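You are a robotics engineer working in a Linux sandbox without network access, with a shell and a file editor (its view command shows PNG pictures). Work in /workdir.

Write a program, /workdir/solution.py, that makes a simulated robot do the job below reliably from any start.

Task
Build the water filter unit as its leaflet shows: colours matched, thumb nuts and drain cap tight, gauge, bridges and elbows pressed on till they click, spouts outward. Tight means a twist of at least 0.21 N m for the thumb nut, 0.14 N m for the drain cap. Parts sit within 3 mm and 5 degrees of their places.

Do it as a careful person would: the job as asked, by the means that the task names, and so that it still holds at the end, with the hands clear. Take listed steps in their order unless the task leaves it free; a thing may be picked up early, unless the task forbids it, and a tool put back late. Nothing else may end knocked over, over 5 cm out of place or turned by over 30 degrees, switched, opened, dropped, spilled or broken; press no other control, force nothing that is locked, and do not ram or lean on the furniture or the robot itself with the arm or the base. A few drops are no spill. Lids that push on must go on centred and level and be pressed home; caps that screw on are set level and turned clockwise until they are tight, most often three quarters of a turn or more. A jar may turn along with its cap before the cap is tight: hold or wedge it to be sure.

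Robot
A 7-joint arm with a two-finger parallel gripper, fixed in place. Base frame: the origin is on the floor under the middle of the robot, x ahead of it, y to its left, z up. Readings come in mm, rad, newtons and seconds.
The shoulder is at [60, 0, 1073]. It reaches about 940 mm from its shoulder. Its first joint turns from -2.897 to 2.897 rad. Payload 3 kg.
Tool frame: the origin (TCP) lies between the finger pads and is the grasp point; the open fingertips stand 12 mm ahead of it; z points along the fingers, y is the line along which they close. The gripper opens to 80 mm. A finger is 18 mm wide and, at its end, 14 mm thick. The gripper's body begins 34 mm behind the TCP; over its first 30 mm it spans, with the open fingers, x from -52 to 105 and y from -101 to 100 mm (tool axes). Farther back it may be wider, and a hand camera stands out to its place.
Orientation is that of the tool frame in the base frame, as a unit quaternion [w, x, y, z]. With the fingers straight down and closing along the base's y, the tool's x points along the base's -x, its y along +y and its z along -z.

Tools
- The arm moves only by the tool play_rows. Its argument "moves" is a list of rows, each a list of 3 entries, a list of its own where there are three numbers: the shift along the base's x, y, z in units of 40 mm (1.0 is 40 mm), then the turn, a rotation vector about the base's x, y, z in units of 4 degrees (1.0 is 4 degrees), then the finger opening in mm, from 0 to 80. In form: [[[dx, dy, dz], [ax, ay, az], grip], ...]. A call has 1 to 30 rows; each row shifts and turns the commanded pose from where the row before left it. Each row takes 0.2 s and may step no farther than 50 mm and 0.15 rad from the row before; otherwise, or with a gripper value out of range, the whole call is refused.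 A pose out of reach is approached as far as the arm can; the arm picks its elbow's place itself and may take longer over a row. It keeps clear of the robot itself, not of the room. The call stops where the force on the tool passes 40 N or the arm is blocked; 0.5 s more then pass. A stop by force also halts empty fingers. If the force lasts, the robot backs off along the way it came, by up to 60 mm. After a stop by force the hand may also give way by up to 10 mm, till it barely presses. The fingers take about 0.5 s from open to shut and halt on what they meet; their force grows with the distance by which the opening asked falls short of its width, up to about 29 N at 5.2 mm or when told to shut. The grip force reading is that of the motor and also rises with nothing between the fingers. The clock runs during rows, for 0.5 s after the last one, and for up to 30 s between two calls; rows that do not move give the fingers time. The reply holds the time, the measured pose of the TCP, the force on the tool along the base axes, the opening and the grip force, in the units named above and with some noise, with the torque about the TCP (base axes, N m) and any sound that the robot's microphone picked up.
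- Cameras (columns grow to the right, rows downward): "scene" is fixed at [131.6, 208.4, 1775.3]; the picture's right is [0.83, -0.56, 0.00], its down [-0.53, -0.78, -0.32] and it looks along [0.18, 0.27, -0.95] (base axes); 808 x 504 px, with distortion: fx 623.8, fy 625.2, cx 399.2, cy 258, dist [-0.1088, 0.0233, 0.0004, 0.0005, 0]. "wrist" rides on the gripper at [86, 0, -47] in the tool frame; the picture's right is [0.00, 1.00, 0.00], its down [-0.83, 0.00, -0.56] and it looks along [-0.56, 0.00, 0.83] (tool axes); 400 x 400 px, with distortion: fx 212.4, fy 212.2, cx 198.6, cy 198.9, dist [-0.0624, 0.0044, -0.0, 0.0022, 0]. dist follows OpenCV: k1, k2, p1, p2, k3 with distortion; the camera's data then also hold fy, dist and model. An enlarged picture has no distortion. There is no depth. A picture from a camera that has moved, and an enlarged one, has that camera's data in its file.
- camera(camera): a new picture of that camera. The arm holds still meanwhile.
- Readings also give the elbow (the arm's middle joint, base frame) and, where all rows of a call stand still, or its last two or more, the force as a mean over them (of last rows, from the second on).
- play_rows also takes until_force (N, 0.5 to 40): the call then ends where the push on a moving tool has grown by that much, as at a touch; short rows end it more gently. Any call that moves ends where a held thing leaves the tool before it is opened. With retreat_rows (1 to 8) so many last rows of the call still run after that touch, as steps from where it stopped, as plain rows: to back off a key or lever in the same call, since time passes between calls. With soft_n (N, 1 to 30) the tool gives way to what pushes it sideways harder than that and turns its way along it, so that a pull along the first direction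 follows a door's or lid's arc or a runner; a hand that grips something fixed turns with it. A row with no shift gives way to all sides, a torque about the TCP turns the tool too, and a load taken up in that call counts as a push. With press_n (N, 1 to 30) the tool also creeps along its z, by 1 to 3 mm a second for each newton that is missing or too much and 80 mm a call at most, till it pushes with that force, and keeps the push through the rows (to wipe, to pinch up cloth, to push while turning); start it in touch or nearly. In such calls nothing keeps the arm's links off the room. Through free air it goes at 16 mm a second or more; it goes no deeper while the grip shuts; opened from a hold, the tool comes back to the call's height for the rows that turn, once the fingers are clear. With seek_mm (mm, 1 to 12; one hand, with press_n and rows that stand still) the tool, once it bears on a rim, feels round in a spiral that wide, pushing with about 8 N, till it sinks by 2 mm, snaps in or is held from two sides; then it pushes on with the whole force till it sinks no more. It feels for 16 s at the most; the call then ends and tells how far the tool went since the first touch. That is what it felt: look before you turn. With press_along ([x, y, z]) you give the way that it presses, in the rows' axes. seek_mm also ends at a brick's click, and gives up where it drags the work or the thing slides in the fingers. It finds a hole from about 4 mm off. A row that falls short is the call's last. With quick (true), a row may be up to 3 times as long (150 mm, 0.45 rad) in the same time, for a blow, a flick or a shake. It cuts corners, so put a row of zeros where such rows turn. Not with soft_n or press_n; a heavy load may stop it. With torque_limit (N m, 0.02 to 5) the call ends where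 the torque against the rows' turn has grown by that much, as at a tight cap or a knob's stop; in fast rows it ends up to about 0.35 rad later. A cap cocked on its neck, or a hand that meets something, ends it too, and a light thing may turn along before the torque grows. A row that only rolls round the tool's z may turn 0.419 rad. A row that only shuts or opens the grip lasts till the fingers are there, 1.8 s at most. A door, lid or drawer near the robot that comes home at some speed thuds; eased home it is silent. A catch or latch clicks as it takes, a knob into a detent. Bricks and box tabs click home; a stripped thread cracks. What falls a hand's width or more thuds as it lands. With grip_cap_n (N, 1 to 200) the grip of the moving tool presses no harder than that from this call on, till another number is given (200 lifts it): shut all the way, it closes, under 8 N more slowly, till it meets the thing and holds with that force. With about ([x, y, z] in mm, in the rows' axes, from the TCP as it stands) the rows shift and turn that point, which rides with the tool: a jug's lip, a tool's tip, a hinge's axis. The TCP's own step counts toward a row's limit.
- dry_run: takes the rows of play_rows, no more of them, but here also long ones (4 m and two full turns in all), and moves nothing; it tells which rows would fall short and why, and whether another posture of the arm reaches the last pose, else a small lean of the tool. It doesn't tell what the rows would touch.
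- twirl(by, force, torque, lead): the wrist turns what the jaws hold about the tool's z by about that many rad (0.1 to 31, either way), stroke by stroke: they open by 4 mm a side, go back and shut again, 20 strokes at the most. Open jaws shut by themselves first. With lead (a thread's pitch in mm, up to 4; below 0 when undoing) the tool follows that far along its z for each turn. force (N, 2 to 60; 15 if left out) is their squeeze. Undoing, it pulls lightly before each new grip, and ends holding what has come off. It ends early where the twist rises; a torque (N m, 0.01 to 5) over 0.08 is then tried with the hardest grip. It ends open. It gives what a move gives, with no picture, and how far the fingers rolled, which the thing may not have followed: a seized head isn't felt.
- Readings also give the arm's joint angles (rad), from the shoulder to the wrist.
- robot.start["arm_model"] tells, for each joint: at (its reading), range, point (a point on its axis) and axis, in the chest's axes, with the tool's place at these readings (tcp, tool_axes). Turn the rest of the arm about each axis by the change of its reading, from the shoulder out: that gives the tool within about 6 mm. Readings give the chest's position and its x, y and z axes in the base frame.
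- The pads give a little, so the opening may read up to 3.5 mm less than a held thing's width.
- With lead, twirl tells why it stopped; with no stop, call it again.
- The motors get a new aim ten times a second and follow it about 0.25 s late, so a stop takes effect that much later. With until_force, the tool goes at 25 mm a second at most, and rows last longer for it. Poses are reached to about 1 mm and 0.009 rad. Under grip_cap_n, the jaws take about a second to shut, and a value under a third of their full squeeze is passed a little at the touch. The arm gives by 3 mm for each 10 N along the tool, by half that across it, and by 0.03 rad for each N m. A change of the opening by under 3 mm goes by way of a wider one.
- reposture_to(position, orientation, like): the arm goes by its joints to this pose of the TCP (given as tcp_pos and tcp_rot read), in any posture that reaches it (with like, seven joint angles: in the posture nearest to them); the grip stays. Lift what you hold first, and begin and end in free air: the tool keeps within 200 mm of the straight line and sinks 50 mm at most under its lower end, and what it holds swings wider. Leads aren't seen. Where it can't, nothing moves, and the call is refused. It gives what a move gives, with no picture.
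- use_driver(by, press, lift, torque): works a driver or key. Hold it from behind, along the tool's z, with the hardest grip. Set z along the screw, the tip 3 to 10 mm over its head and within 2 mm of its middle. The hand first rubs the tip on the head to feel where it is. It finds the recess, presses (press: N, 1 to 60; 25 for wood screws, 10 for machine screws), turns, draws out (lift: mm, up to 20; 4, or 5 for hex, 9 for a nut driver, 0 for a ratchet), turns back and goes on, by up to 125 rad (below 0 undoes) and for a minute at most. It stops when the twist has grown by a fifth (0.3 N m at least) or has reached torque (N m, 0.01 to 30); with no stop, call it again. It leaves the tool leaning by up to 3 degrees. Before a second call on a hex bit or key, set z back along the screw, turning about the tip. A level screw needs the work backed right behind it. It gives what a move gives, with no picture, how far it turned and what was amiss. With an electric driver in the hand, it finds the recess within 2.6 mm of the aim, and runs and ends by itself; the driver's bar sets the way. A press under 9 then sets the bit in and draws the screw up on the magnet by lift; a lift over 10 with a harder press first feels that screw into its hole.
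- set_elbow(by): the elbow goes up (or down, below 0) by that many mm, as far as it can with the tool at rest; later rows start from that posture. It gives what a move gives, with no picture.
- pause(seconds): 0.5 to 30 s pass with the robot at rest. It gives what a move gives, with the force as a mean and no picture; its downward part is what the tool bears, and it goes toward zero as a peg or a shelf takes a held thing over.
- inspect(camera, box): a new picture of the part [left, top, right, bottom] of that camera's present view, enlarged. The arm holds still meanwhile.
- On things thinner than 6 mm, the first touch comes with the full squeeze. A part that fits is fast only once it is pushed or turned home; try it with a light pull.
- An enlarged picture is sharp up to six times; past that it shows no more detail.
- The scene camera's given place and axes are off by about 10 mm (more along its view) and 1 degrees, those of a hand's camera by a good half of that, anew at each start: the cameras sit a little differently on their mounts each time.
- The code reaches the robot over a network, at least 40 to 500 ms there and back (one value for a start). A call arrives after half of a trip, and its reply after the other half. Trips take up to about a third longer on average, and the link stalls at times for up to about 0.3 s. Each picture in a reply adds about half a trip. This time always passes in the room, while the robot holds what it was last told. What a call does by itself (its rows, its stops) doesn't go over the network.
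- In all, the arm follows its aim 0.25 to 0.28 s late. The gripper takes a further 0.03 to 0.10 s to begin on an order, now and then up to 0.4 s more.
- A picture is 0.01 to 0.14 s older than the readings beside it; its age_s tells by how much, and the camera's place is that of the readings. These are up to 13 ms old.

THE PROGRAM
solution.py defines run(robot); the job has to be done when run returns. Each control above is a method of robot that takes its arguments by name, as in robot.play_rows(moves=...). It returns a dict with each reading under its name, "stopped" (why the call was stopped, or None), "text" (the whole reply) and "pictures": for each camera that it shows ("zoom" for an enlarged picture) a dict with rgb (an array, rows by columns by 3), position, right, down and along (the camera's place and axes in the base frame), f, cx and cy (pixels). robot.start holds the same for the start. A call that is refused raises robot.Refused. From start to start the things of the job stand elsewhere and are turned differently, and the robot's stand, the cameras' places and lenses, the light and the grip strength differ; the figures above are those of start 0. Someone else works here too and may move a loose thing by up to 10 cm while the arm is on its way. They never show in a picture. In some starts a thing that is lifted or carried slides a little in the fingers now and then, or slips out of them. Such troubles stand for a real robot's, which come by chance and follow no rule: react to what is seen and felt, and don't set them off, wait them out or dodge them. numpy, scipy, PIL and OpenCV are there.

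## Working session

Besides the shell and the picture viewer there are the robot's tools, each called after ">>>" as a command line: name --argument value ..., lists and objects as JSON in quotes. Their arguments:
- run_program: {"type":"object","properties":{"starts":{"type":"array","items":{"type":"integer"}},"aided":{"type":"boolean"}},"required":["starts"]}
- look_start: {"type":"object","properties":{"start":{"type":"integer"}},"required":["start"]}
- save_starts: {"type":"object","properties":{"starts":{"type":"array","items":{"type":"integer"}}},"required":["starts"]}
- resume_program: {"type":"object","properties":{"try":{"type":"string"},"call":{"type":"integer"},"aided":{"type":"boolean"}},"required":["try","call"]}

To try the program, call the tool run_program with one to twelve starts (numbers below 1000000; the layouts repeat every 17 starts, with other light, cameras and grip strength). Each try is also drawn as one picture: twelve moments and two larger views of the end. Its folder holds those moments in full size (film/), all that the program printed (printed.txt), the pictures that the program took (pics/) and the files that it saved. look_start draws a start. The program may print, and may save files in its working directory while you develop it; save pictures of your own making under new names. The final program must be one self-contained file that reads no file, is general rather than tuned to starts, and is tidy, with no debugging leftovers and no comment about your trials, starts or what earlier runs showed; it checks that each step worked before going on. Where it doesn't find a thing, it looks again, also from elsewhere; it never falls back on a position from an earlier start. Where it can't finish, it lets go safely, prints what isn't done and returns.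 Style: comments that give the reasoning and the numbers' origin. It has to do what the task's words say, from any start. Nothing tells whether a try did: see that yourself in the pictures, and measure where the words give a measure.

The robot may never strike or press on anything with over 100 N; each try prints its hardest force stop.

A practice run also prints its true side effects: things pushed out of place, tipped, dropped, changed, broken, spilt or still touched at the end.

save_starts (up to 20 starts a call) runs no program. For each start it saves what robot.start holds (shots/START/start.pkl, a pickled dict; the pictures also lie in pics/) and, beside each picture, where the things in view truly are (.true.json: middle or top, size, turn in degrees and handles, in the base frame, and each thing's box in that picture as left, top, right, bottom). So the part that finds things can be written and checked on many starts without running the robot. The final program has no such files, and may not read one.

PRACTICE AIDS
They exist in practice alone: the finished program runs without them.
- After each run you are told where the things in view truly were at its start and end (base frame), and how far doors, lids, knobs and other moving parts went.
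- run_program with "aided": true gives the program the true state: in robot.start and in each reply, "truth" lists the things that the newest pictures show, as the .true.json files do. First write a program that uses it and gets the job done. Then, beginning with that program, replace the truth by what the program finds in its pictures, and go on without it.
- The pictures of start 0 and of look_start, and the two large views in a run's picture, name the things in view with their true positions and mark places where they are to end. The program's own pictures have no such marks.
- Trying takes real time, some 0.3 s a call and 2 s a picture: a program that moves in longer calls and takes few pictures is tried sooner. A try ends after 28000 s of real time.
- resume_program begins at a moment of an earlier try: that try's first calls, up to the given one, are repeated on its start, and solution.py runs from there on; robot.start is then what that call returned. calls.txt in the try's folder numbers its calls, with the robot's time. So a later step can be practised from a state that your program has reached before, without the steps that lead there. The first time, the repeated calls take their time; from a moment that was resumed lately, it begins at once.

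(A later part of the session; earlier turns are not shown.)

View /workdir/dev/m0.png

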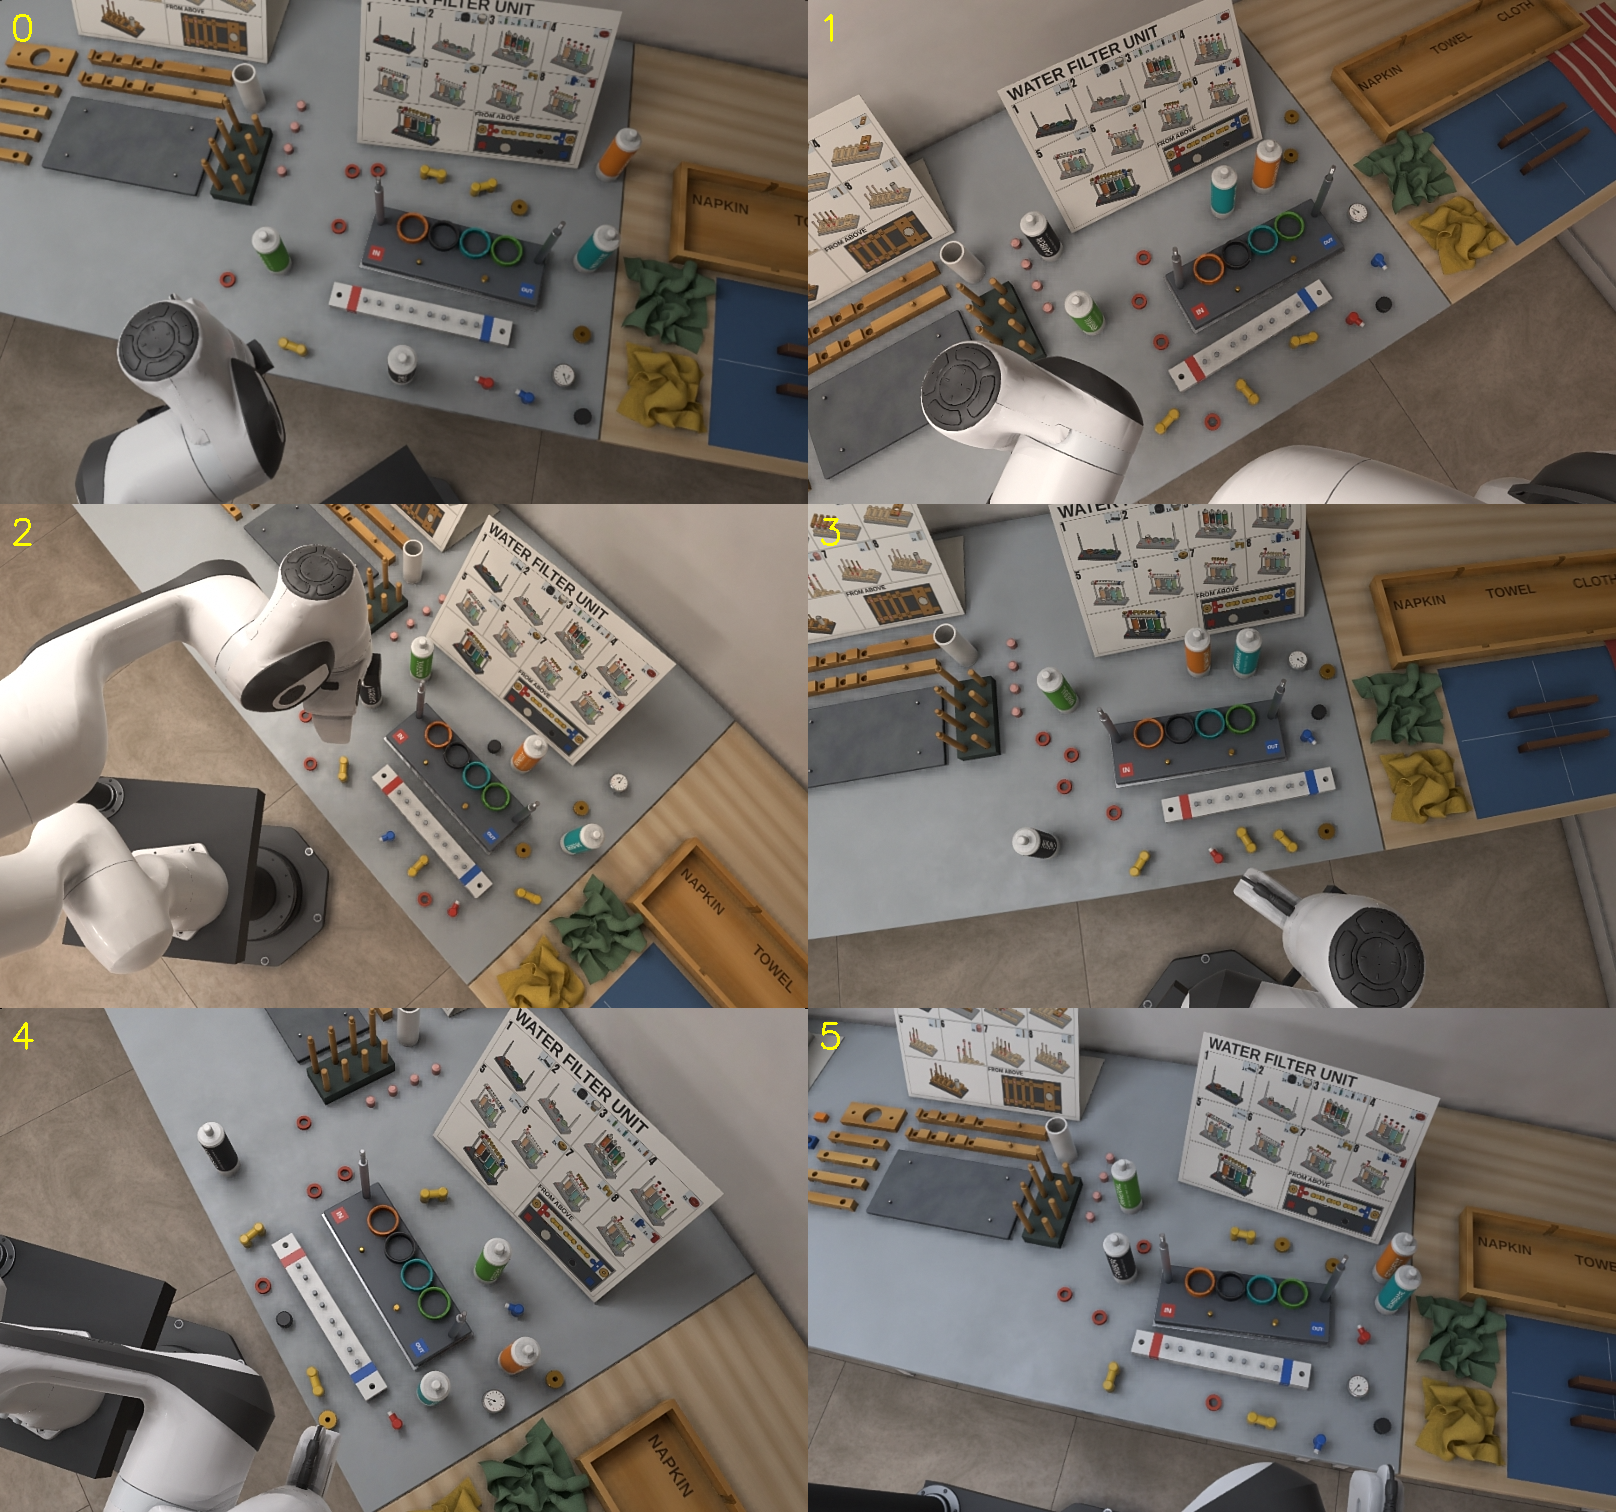

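View /workdir/dev/m1.png

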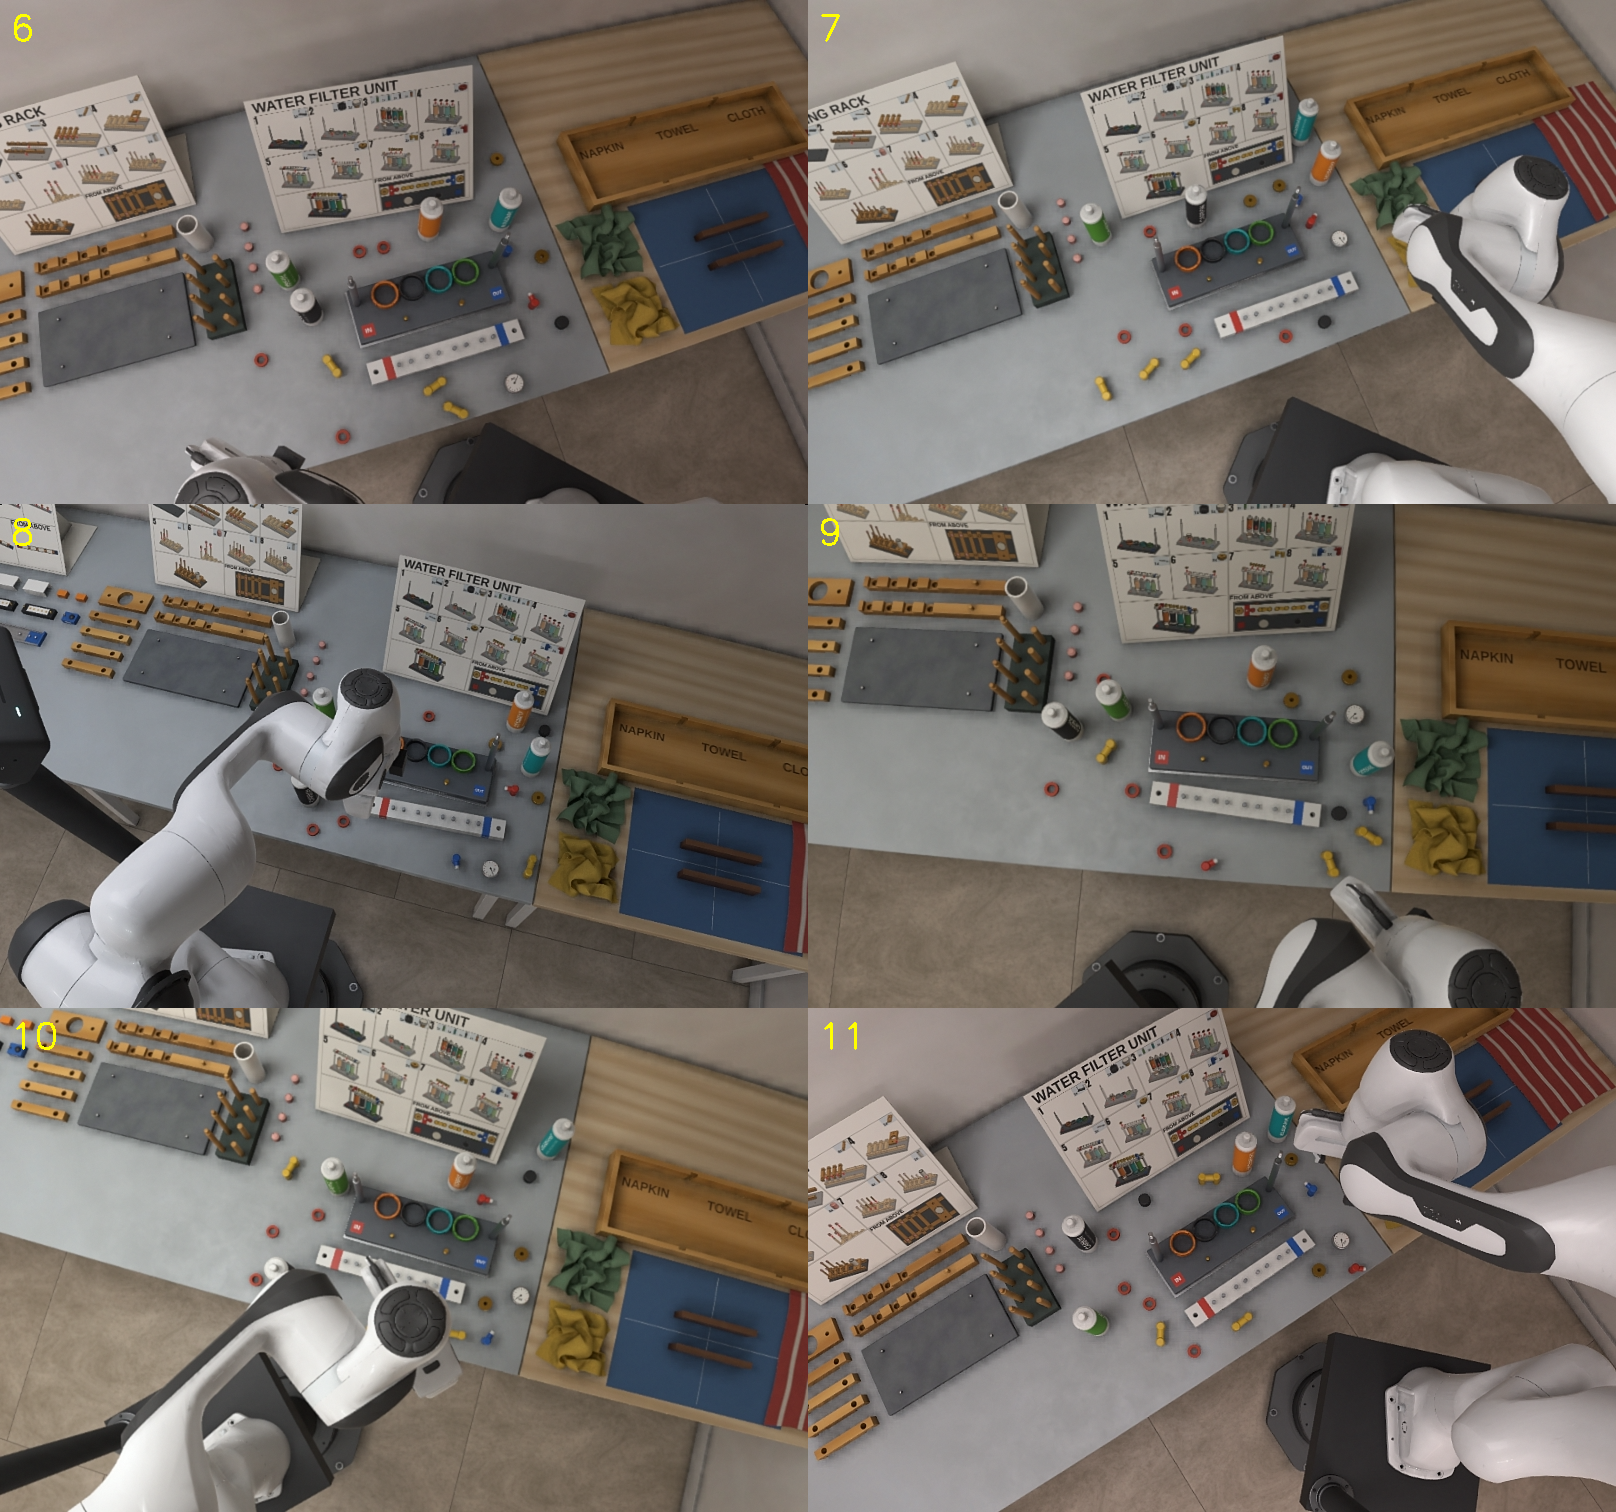

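View /workdir/dev/m2.png

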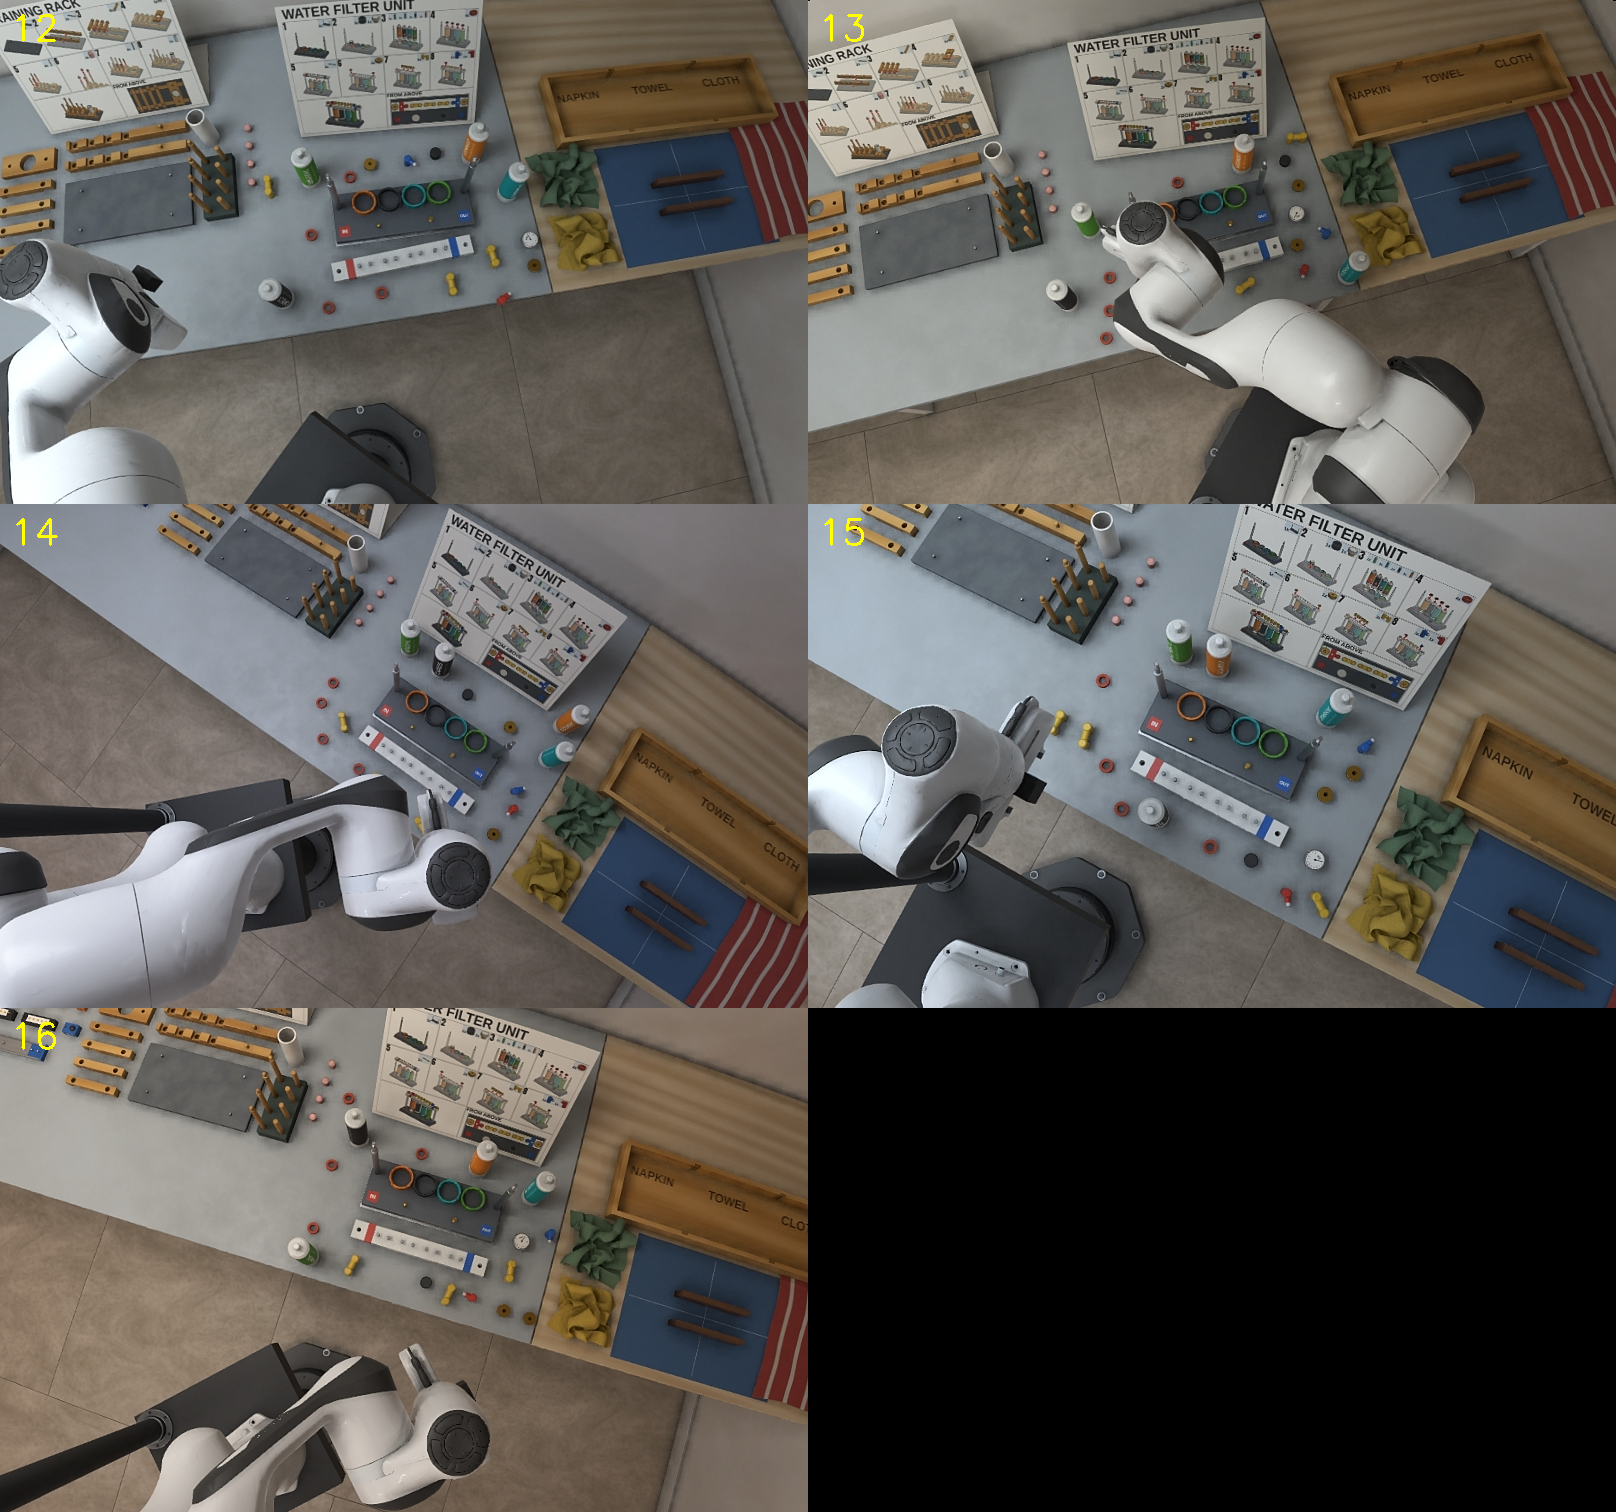

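```bash
cd /workdir; cat > dev/lay.py <<'EOF'
import json, numpy as np, pickle
import cv2
W=np.full((900,1200,3),255,np.uint8)
col={'seal ring':(0,0,255),'thumb nut':(0,140,200),'bridge pipe':(0,220,220),'drain cap':(0,0,0),'pressure gauge':(150,150,150),'filter head':(255,0,255)}
names=set()
for s in range(17):
    t=json.load(open(f'shots/{s}/pics/000_scene.true.json'))['things']
    t2=json.load(open(f'shots/{s}/pics/000_wrist.true.json'))['things']
    b=[x for x in t if x['name']=='filter base'][0]
    a=np.radians(b['yaw']); R=np.array([[np.cos(a),np.sin(a)],[-np.sin(a),np.cos(a)]])
    rs=[]
    for x in t+t2:
        names.add(x['name'])
    for x in t:
        p=R@(np.array(x['centre'][:2])-b['centre'][:2])
        cv2.circle(W,(int(650+p[0]*1.4),int(400-p[1]*1.4)),int(x['size'][1]*.7) if x['name']!='filter base' else 2,col.get(x['name'],(0,160,0)),1)
        rs.append((round(np.hypot(x['centre'][0]-60,x['centre'][1])),x['name'][:8]))
    p=R@(np.array([60,0])-b['centre'][:2]); 
    rs.sort()
    print(s,p.round(),rs[:2],rs[-3:], len(t2))
cv2.rectangle(W,(int(650-224),400-84),(650+224,400+84),(0,0,0))
cv2.imwrite('dev/lay.png',W); print(names)
EOF
python3 dev/lay.py
cat > solution.py <<'EOF'
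import numpy as np, pickle, time
from scipy.spatial.transform import Rotation as Ro
def rot(r):
    w,x,y,z=r['tcp_rot']; return Ro.from_quat([x,y,z,w]).as_matrix()
def down(yaw,tilt=0):
    return Ro.from_euler('z',yaw,degrees=True).as_matrix()@np.diag([-1.,1,-1])@Ro.from_euler('y',tilt,degrees=True).as_matrix()
def run(robot):
    st={'r':robot.start}
    log=[]
    def go(p,R):
        r=st['r']; d=np.array(p)-r['tcp_pos']; w=Ro.from_matrix(R@rot(r).T).as_rotvec()
        n=int(max(np.linalg.norm(d)/40,np.linalg.norm(w)/.12))+1
        r=robot.play_rows(moves=[[list(d/n/40),list(np.degrees(w)/n/4),80]]*n)
        print(n,p,r['text'],r.keys(), r.get('pictures',{}).keys())
        st['r']=r
    def cam():
        r=robot.camera(camera='wrist'); log.append(r); return r
    t={x['name']:x for x in robot.start['truth']}
    b=np.array(t['filter base']['centre']); 
    go([b[0]-60,b[1]-60,1080],down(42)); cam()
    go([b[0]-30,b[1]-30,990],down(42)); r=cam(); print(r['text'])
    for box in ([0,0,200,200],[200,0,400,200],[0,200,200,400],[200,200,400,400],[100,100,300,300],[0,0,400,400]):
        r=robot.inspect(camera='wrist',box=box); log.append(r); print(r['text'],r['pictures']['zoom']['rgb'].shape, r.keys())
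    print(robot.dry_run(moves=[[[10,0,0],[0,0,0],80]]))
    print([m for m in dir(robot) if m[0]!='_'])
    pickle.dump(log,open('log.pkl','wb'))
EOF
```

```text
0 [  88. -553.] [(358, 'carbon c'), (380, 'drain ca')] [(733, 'seal rin'), (739, 'seal rin'), (809, 'sediment')] 16
1 [ -52. -543.] [(359, 'bridge p'), (371, 'seal rin')] [(737, 'thumb nu'), (798, 'carbon c'), (826, 'thumb nu')] 16
2 [-169. -548.] [(343, 'seal rin'), (383, 'bridge p')] [(758, 'membrane'), (792, 'thumb nu'), (878, 'pressure')] 16
3 [ -28. -643.] [(453, 'bridge p'), (459, 'bridge p')] [(795, 'sediment'), (799, 'thumb nu'), (805, 'pressure')] 16
4 [-119. -581.] [(373, 'seal rin'), (388, 'drain ca')] [(744, 'mineral '), (754, 'sediment'), (824, 'thumb nu')] 16
5 [-252. -611.] [(448, 'bridge p'), (481, 'seal rin')] [(822, 'thumb nu'), (831, 'membrane'), (877, 'sediment')] 16
6 [ 122. -493.] [(282, 'pressure'), (301, 'bridge p')] [(670, 'seal rin'), (722, 'mineral '), (764, 'thumb nu')] 16
7 [  96. -540.] [(343, 'drain ca'), (345, 'seal rin')] [(705, 'seal rin'), (769, 'mineral '), (796, 'membrane')] 16
8 [-214. -582.] [(372, 'seal rin'), (414, 'seal rin')] [(787, 'membrane'), (847, 'sediment'), (881, 'drain ca')] 16
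9 [-128. -643.] [(439, 'seal rin'), (538, 'bridge p')] [(794, 'sediment'), (796, 'pressure'), (863, 'thumb nu')] 16
10 [-203. -539.] [(359, 'seal rin'), (362, 'bridge p')] [(711, 'sediment'), (823, 'drain ca'), (897, 'membrane')] 16
11 [ 158. -535.] [(355, 'thumb nu'), (382, 'pressure')] [(743, 'drain ca'), (757, 'seal rin'), (797, 'carbon c')] 16
12 [-171. -631.] [(439, 'seal rin'), (466, 'seal rin')] [(767, 'membrane'), (810, 'drain ca'), (825, 'sediment')] 16
13 [ 123. -593.] [(414, 'membrane'), (420, 'bridge p')] [(701, 'sediment'), (715, 'seal rin'), (738, 'mineral ')] 16
14 [-165. -536.] [(355, 'seal rin'), (364, 'seal rin')] [(712, 'thumb nu'), (762, 'membrane'), (831, 'sediment')] 16
15 [-169. -627.] [(427, 'seal rin'), (456, 'carbon c')] [(757, 'sediment'), (789, 'thumb nu'), (820, 'membrane')] 16
16 [-177. -643.] [(443, 'mineral '), (448, 'bridge p')] [(792, 'sediment'), (822, 'membrane'), (834, 'seal rin')] 16
{'seal ring', 'membrane cartridge', 'filter base', 'drain cap', 'thumb nut', 'mineral cartridge', 'filter head', 'sediment cartridge', 'carbon cartridge', 'pressure gauge', 'bridge pipe'}
```

>>> run_program --starts '[0]' --aided true

```text
start 0: the program ran to its end; ended at 5 s after 11 calls; force stops 0; side effects: none; picture: runs/003_start0/film.png
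truly, at the start (base frame, mm): filter base middle [412.0, 435.0, 841.0], turned -48.0 degrees; sediment cartridge middle [754.0, 416.0, 814.0], turned 11.0 degrees; carbon cartridge middle [222.0, 319.0, 814.0], turned 159.0 degrees; membrane cartridge middle [605.0, 299.0, 814.0], turned -23.0 degrees; mineral cartridge middle [146.0, 598.0, 814.0], turned 109.0 degrees; seal ring middle [351.0, 679.0, 744.0], turned -45.0 degrees; seal ring middle [272.0, 599.0, 744.0], turned 171.0 degrees; seal ring middle [392.0, 654.0, 744.0], turned 47.0 degrees; seal ring middle [54.0, 622.0, 744.0], turned -137.0 degrees; filter head middle [302.0, 382.0, 757.0], turned -46.0 degrees; pressure gauge middle [440.0, 163.0, 754.0], turned 30.0 degrees; drain cap middle [429.0, 90.0, 749.0], turned -68.0 degrees; thumb nut middle [565.0, 447.0, 748.0], turned 112.0 degrees; thumb nut middle [513.0, 199.0, 748.0], turned -30.0 degrees; bridge pipe middle [91.0, 452.0, 755.0], turned -54.0 degrees; bridge pipe middle [532.0, 514.0, 755.0], turned 162.0 degrees
truly, at the end (base frame, mm): filter base middle [412.0, 435.0, 841.0], turned -48.0 degrees; sediment cartridge middle [754.0, 416.0, 814.0], turned 11.0 degrees; carbon cartridge middle [222.0, 319.0, 814.0], turned 159.0 degrees; membrane cartridge middle [605.0, 299.0, 814.0], turned -23.0 degrees; mineral cartridge middle [146.0, 598.0, 814.0], turned 109.0 degrees; seal ring middle [351.0, 679.0, 744.0], turned -45.0 degrees; seal ring middle [272.0, 599.0, 744.0], turned 171.0 degrees; seal ring middle [392.0, 654.0, 744.0], turned 47.0 degrees; seal ring middle [54.0, 622.0, 744.0], turned -137.0 degrees; filter head middle [302.0, 382.0, 757.0], turned -46.0 degrees; pressure gauge middle [440.0, 163.0, 754.0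], turned 30.0 degrees; drain cap middle [429.0, 90.0, 749.0], turned -68.0 degrees; thumb nut middle [565.0, 447.0, 748.0], turned 112.0 degrees; thumb nut middle [513.0, 199.0, 748.0], turned -30.0 degrees; bridge pipe middle [91.0, 452.0, 755.0], turned -54.0 degrees; bridge pipe middle [532.0, 514.0, 755.0], turned 162.0 degrees
 the arm is stretched; short by 33.0 mm and 0.0 rad; no clear posture reaches the last pose from here; it does with the tool turned by [0.349, -0.384, 0.0] rad about the base axes)', 'truth': [{'name': 'filter base', 'centre': [412.0, 435.0, 841.0], 'size': [320.0, 120.0, 203.0], 'yaw': -48.0, 'tilt': 0, 'foot_top_z': [740.0, 943.0]}, {'name': 'sediment cartridge', 'centre': [754.0, 416.0, 814.0], 'size': [44.0, 44.0, 149.0], 'yaw': 11.0, 'tilt': 0, 'foot_top_z': [740.0, 889.0]}, {'name': 'carbon cartridge', 'centre': [222.0, 319.0, 814.0], 'size': [44.0, 44.0, 149.0], 'yaw': 159.0, 'tilt': 0, 'foot_top_z': [740.0, 889.0]}, {'name': 'membrane cartridge', 'centre': [605.0, 299.0, 814.0], 'size': [44.0, 44.0, 149.0], 'yaw': -23.0, 'tilt': 0, 'foot_top_z': [740.0, 889.0]}, {'name': 'mineral cartridge', 'centre': [146.0, 598.0, 814.0], 'size': [44.0, 44.0, 149.0], 'yaw': 109.0, 'tilt': 0, 'foot_top_z': [740.0, 889.0]}, {'name': 'seal ring', 'centre': [351.0, 679.0, 744.0], 'size': [27.0, 27.0, 8.0], 'yaw': -45.0, 'tilt': 0, 'foot_top_z': [740.0, 748.0]}, {'name': 'seal ring', 'centre': [272.0, 599.0, 744.0], 'size': [27.0, 27.0, 8.0], 'yaw': 171.0, 'tilt': 0, 'foot_top_z': [740.0, 748.0]}, {'name': 'seal ring', 'centre': [392.0, 654.0, 744.0], 'size': [27.0, 27.0, 8.0], 'yaw': 47.0, 'tilt': 0, 'foot_top_z': [740.0, 748.0]}, {'name': 'seal ring', 'centre': [54.0, 622.0, 744.0], 'size': [27.0, 27.0, 8.0], 'yaw': -137.0, 'tilt': 0, 'foot_top_z': [740.0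, 748.0]}, {'name': 'filter head', 'centre': [302.0, 382.0, 757.0], 'size': [312.0, 42.0, 34.0], 'yaw': -46.0, 'tilt': 0, 'foot_top_z': [740.0, 774.0]}, {'name': 'pressure gauge', 'centre': [440.0, 163.0, 754.0], 'size': [38.0, 38.0, 28.0], 'yaw': 30.0, 'tilt': 0, 'foot_top_z': [740.0, 768.0]}, {'name': 'drain cap', 'centre': [429.0, 90.0, 749.0], 'size': [27.0, 27.0, 18.0], 'yaw': -68.0, 'tilt': 0, 'foot_top_z': [740.0, 758.0]}, {'name': 'thumb nut', 'centre': [565.0, 447.0, 748.0], 'size': [30.0, 30.0, 15.0], 'yaw': 112.0, 'tilt': 0, 'foot_top_z': [740.0, 755.0]}, {'name': 'thumb nut', 'centre': [513.0, 199.0, 748.0], 'size': [30.0, 30.0, 15.0], 'yaw': -30.0, 'tilt': 0, 'foot_top_z': [740.0, 755.0]}, {'name': 'bridge pipe', 'centre': [91.0, 452.0, 755.0], 'size': [49.0, 17.0, 30.0], 'yaw': -54.0, 'tilt': 0, 'foot_top_z': [740.0, 770.0]}, {'name': 'bridge pipe', 'centre': [532.0, 514.0, 755.0], 'size': [49.0, 17.0, 30.0], 'yaw': 162.0, 'tilt': 0, 'foot_top_z': [740.0, 770.0]}], 'pictures': {}}
['Refused', 'start']
```

View /workdir/dev/lay.png

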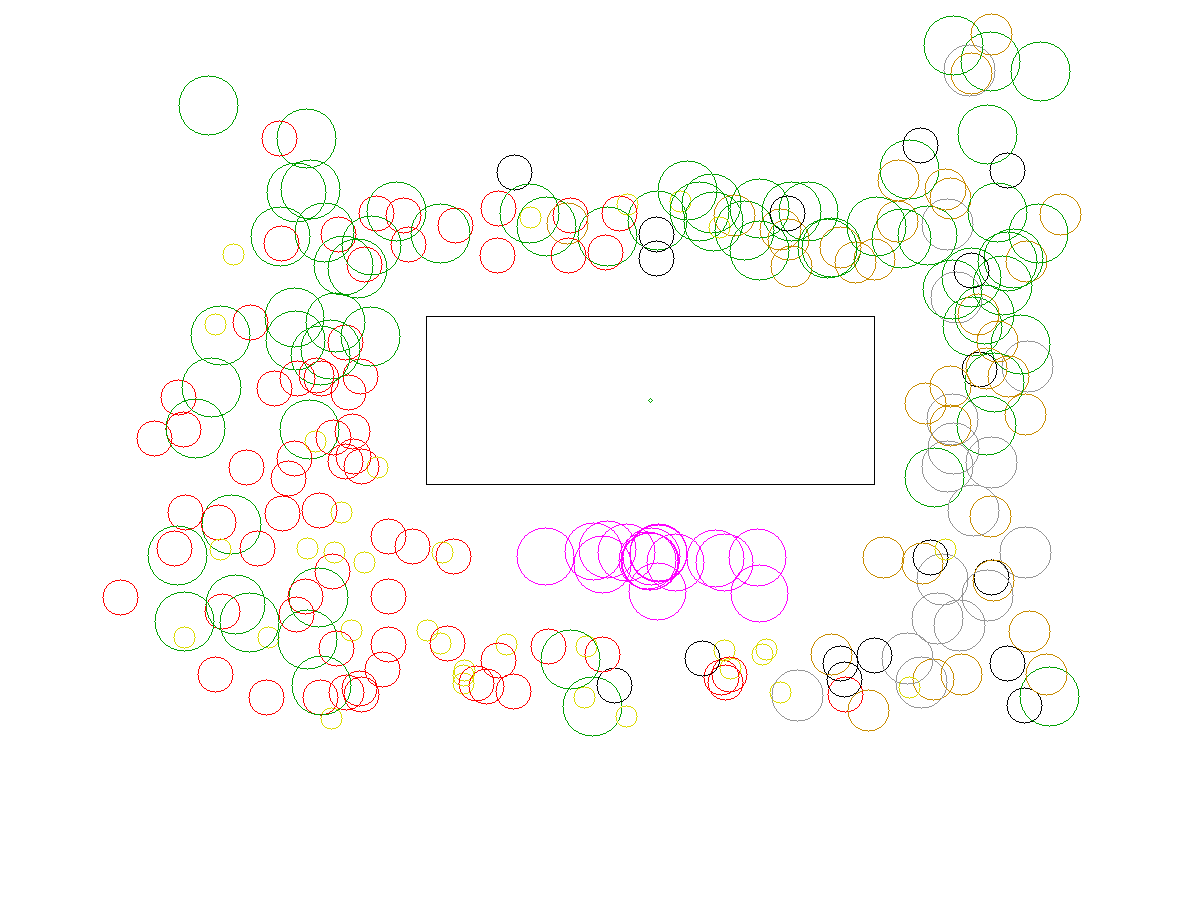

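```bash
cd /workdir; cut -c1-500 runs/003_start0/printed.txt | head -70; ls runs/003_start0 runs/003_start0/pics
```

```text
9 [np.float64(352.0), np.float64(375.0), 1080] time_s: 2.4
tcp_pos: [352.5, 375.8, 1079.3]
tcp_rot: [-0.002, -0.36, 0.933, -0.001]
force: [-0.5, -0.3, 0.2]
torque: [-0.05, -0.01, 0.01]
width: 79.9
grasp_force: 0.0
joint angles: [0.908, -0.216, 0.002, 2.29, 0.002, 1.073, 0.171]
elbow: [68.8, 8.5, 1400.1]
joints allow a turn about the tool's z of: [1.92, -3.84]
chest position: [0.1, 0.1, 1073.2]
chest axes: [[1.0, -0.0001, 0.0], [0.0001, 1.0, -0.0001], [0.0, 0.0001, 1.0]] dict_keys(['stopped', 'text', 'time_s', 'tcp_pos', 'tcp_rot', 'force', 'torque', 'width', 'grasp_force', 'joint angles', 'elbow', "joints allow a turn about the tool's z of", 'chest position', 'chest axes', 'truth', 'pictures']) dict_keys([])
3 [np.float64(382.0), np.float64(405.0), 990] time_s: 3.7
tcp_pos: [379.5, 405.7, 990.6]
tcp_rot: [-0.001, -0.358, 0.934, 0.0]
force: [0.0, 0.5, 0.4]
torque: [0.02, -0.02, 0.01]
width: 79.9
grasp_force: 0.1
joint angles: [0.892, 0.009, 0.012, 2.279, 0.0, 0.855, 0.169]
elbow: [111.1, 68.4, 1387.5]
joints allow a turn about the tool's z of: [1.745, -3.665]
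chest position: [0.1, -0.1, 1073.2]
chest axes: [[1.0, 0.0, 0.0], [0.0, 1.0, 0.0], [0.0, 0.0, 1.0]] dict_keys(['stopped', 'text', 'time_s', 'tcp_pos', 'tcp_rot', 'force', 'torque', 'width', 'grasp_force', 'joint angles', 'elbow', "joints allow a turn about the tool's z of", 'chest position', 'chest axes', 'truth', 'pictures']) dict_keys([])
taken
1.74 times; it has an f, cx and cy of its own (400, 400, 3) dict_keys(['stopped', 'text', '1.74 times; it has an f, cx and cy of its own', 'truth', 'pictures'])
1.77 times; it has an f, cx and cy of its own (400, 400, 3) dict_keys(['stopped', 'text', '1.77 times; it has an f, cx and cy of its own', 'truth', 'pictures'])
1.74 times; it has an f, cx and cy of its own (400, 400, 3) dict_keys(['stopped', 'text', '1.74 times; it has an f, cx and cy of its own', 'truth', 'pictures'])
1.77 times; it has an f, cx and cy of its own (400, 400, 3) dict_keys(['stopped', 'text', '1.77 times; it has an f, cx and cy of its own', 'truth', 'pictures'])
1.94 times; it has an f, cx and cy of its own (400, 400, 3) dict_keys(['stopped', 'text', '1.94 times; it has an f, cx and cy of its own', 'truth', 'pictures'])
0.87 times; it has an f, cx and cy of its own (400, 400, 3) dict_keys(['stopped', 'text', '0.87 times; it has an f, cx and cy of its own', 'truth', 'pictures'])
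{'stopped': None, 'text': 'would fall short: row 1 (row 1: the arm is stretched; short by 33.0 mm and 0.0 rad; no clear posture reaches the last pose from here; it does with the tool turned by [0.349, -0.384, 0.0] rad about the base axes)', 'would fall short': 'row 1 (row 1: the arm is stretched; short by 33.0 mm and 0.0 rad; no clear posture reaches the last pose from here; it does with the tool turned by [0.349, -0.384, 0.0] rad about the base axes)', 'truth': [{'name': 'filter base', 'centre'
['Refused', 'start']
runs/003_start0:
calls.txt
film
film.png
log.pkl
pics
printed.txt
solution.py

runs/003_start0/pics:
000_scene.json
000_scene.png
000_wrist.json
000_wrist.png
002_wrist.json
002_wrist.png
004_wrist.json
004_wrist.png
005_zoom.json
005_zoom.png
006_zoom.json
006_zoom.png
007_zoom.json
007_zoom.png
008_zoom.json
008_zoom.png
009_zoom.json
009_zoom.png
010_zoom.json
010_zoom.png
```

```bash
cd /workdir; cat > dev/tile.py <<'EOF'
import sys, cv2, numpy as np
# usage: tile.py out cols size files...
out,cols,size=sys.argv[1],int(sys.argv[2]),int(sys.argv[3]); fs=sys.argv[4:]
ims=[]
for f in fs:
    im=cv2.imread(f); k=size/max(im.shape[:2]); im=cv2.resize(im,None,fx=k,fy=k,interpolation=cv2.INTER_AREA if k<1 else cv2.INTER_CUBIC)
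    cv2.putText(im,f.split('/')[-1][:-4][:24],(3,12),0,.4,(0,255,255),1); ims.append(im)
h=max(i.shape[0] for i in ims); w=max(i.shape[1] for i in ims)
rows=-(-len(ims)//cols); W=np.zeros((rows*h,cols*w,3),np.uint8)
for i,im in enumerate(ims): W[i//cols*h:i//cols*h+im.shape[0],i%cols*w:i%cols*w+im.shape[1]]=im
cv2.imwrite(out,W)
EOF
python3 dev/tile.py dev/t.png 4 400 runs/003_start0/pics/00[2-9]*.png runs/003_start0/pics/010*.png; cat runs/003_start0/pics/00[459]*.json
```

```text
{"position": [316.6, 347.7, 1037.6], "right": [-0.6698, 0.7425, 0.0004], "down": [0.6148, 0.5544, 0.5611], "along": [0.4165, 0.376, -0.8277], "f": 212.4, "cx": 198.6, "cy": 198.9, "fy": 212.2, "dist": [-0.0624, 0.0044, -0.0, 0.0022, 0], "model": "radial", "age_s": 0.075}{"position": [316.6, 347.6, 1037.6], "right": [-0.6698, 0.7425, 0.0005], "down": [0.6143, 0.5538, 0.5621], "along": [0.4171, 0.3768, -0.8271], "f": 369.9, "cx": 397.5, "cy": 397.1, "age_s": 0.082}{"position": [316.5, 347.6, 1037.7], "right": [-0.67, 0.7424, 0.0007], "down": [0.6139, 0.5536, 0.5629], "along": [0.4175, 0.3775, -0.8266], "f": 411.5, "cx": 197.9, "cy": 197.6, "age_s": 0.098}
```

View /workdir/dev/t.png

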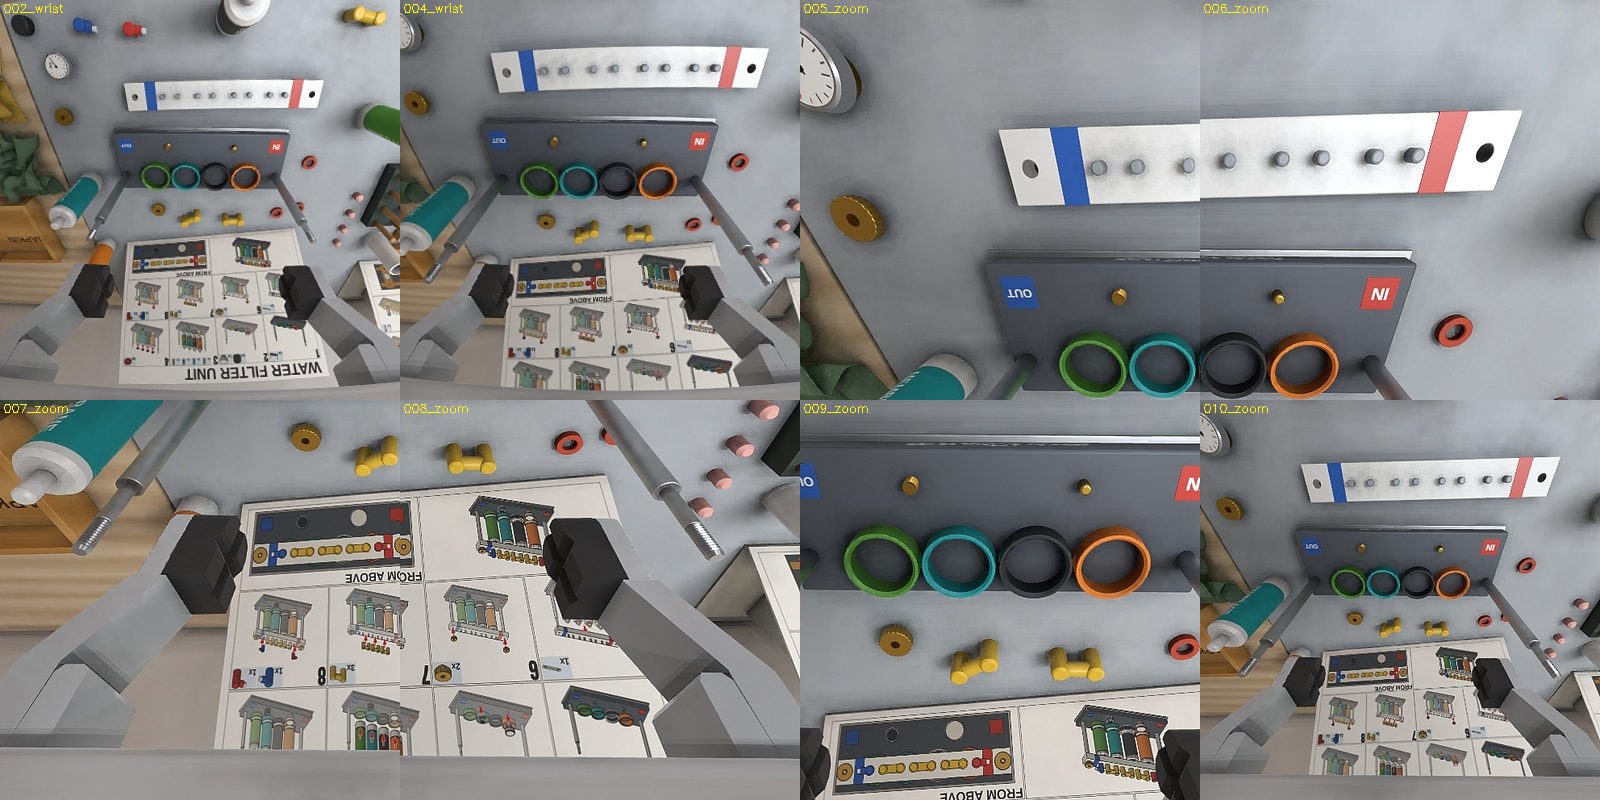

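```bash
cd /workdir; cat > dev/exp_common.py <<'EOF'
import numpy as np, pickle, time
from scipy.spatial.transform import Rotation as Ro
np.set_printoptions(precision=2,suppress=True,linewidth=160)
def rot(r):
    w,x,y,z=r['tcp_rot']; return Ro.from_quat([x,y,z,w]).as_matrix()
def down(yaw,tilt=0):
    return Ro.from_euler('z',yaw,degrees=True).as_matrix()@np.diag([-1.,1,-1])@Ro.from_euler('y',tilt,degrees=True).as_matrix()
CAM=np.array([86,0,-47.])
class X:
    def __init__(s,robot):
        s.robot=robot; s.r=robot.start; s.log=[]; s.grip=80
        s.p=np.array(s.r['tcp_pos']); s.R=rot(s.r)
    def go(s,p,R=None,step=40,still=1,**kw):
        R=s.R if R is None else R
        d=np.array(p)-s.p; w=Ro.from_matrix(R@s.R.T).as_rotvec()
        n=int(max(np.linalg.norm(d)/step,np.linalg.norm(w)/.12))+1
        rows=[[list(d/n/40),list(np.degrees(w)/n/4),s.grip]]*n+[[[0,0,0],[0,0,0],s.grip]]*still
        while rows:
            s.r=s.robot.play_rows(moves=rows[:30],**kw); rows=rows[30:]
        s.p=np.array(p,float); s.R=R
        print('go',s.p,'err',s.r['tcp_pos']-s.p,np.degrees(Ro.from_matrix(rot(s.r)@R.T).as_rotvec()),s.r['stopped'])
        return s.r
    def zoom(s,tag,P,half):
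        R=rot(s.r); c=np.array(s.r['tcp_pos'])+R@CAM
        A=R@np.array([[0,-.827,-.562],[1,0,0],[0,-.562,.827]])
        q=A.T@(np.array(P)-c); u=q[:2]/q[2]; r2=u@u; u=u*(1-.0624*r2+.0044*r2*r2)*212.4+198.7
        h=max(34,half/q[2]*212); u=np.clip(u,h,400-h)
        r=s.robot.inspect(camera='wrist',box=[int(u[0]-h),int(u[1]-h),int(u[0]+h),int(u[1]+h)])
        s.log.append(dict(tag=tag,pic=r['pictures']['zoom'],state={k:v for k,v in s.r.items() if k not in('pictures','truth')}))
    def cam(s,tag,name='wrist'):
        r=s.robot.camera(camera=name)
        s.log.append(dict(tag=tag,pic=r['pictures'][name],state={k:v for k,v in s.r.items() if k not in('pictures','truth')}))
    def save(s): pickle.dump(s.log,open('log.pkl','wb'))
EOF
cat dev/exp_common.py - > solution.py <<'EOF'
def run(robot):
    x=X(robot)
    t={q['name']:q for q in robot.start['truth']}
    b=np.array(t['filter base']['centre']); a=np.radians(t['filter base']['yaw'])
    B=lambda u,v,z: np.array([b[0]+u*np.cos(a)-v*np.sin(a),b[1]+u*np.sin(a)+v*np.cos(a),z])
    x.go(B(0,-50,1020),down(42))
    for i in range(3):
        r=robot.pause(seconds=.5); print(r['tcp_pos']-x.p)
    for d in ([.3,0,0],[.3,0,0],[.3,0,0],[-.3,0,0],[-.3,0,0],[0,.5,0],[0,.5,0],[0,-1,0],[0,0,.5],[0,0,-.5]):
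        x.go(x.p+d,still=0)
    r=robot.pause(seconds=.5); print(r['tcp_pos']-x.p)
    for k,(u,v,yaw,tilt) in enumerate([(0,-50,42,0),(70,-20,102,0),(-70,-20,-18,0),(0,-60,132,0),(0,-60,-48,0),(0,-150,42,-15)]):
        x.go(B(u,v,1000),down(yaw,tilt),still=3); x.cam(f'v{k}')
        for nm,P,h in (('in',B(-135,-35,765),35),('out',B(135,-35,765),35),('gs',B(-55,-30,770),20),('ds',B(55,-30,770),20),('s0',B(-81,25,775),40),('s3',B(81,25,775),40),('p0',B(-140,25,925),25),('p1',B(140,25,925),25)):
            x.zoom(f'v{k}_{nm}',P,h)
    x.save()
EOF
```

```text
(no output)
```

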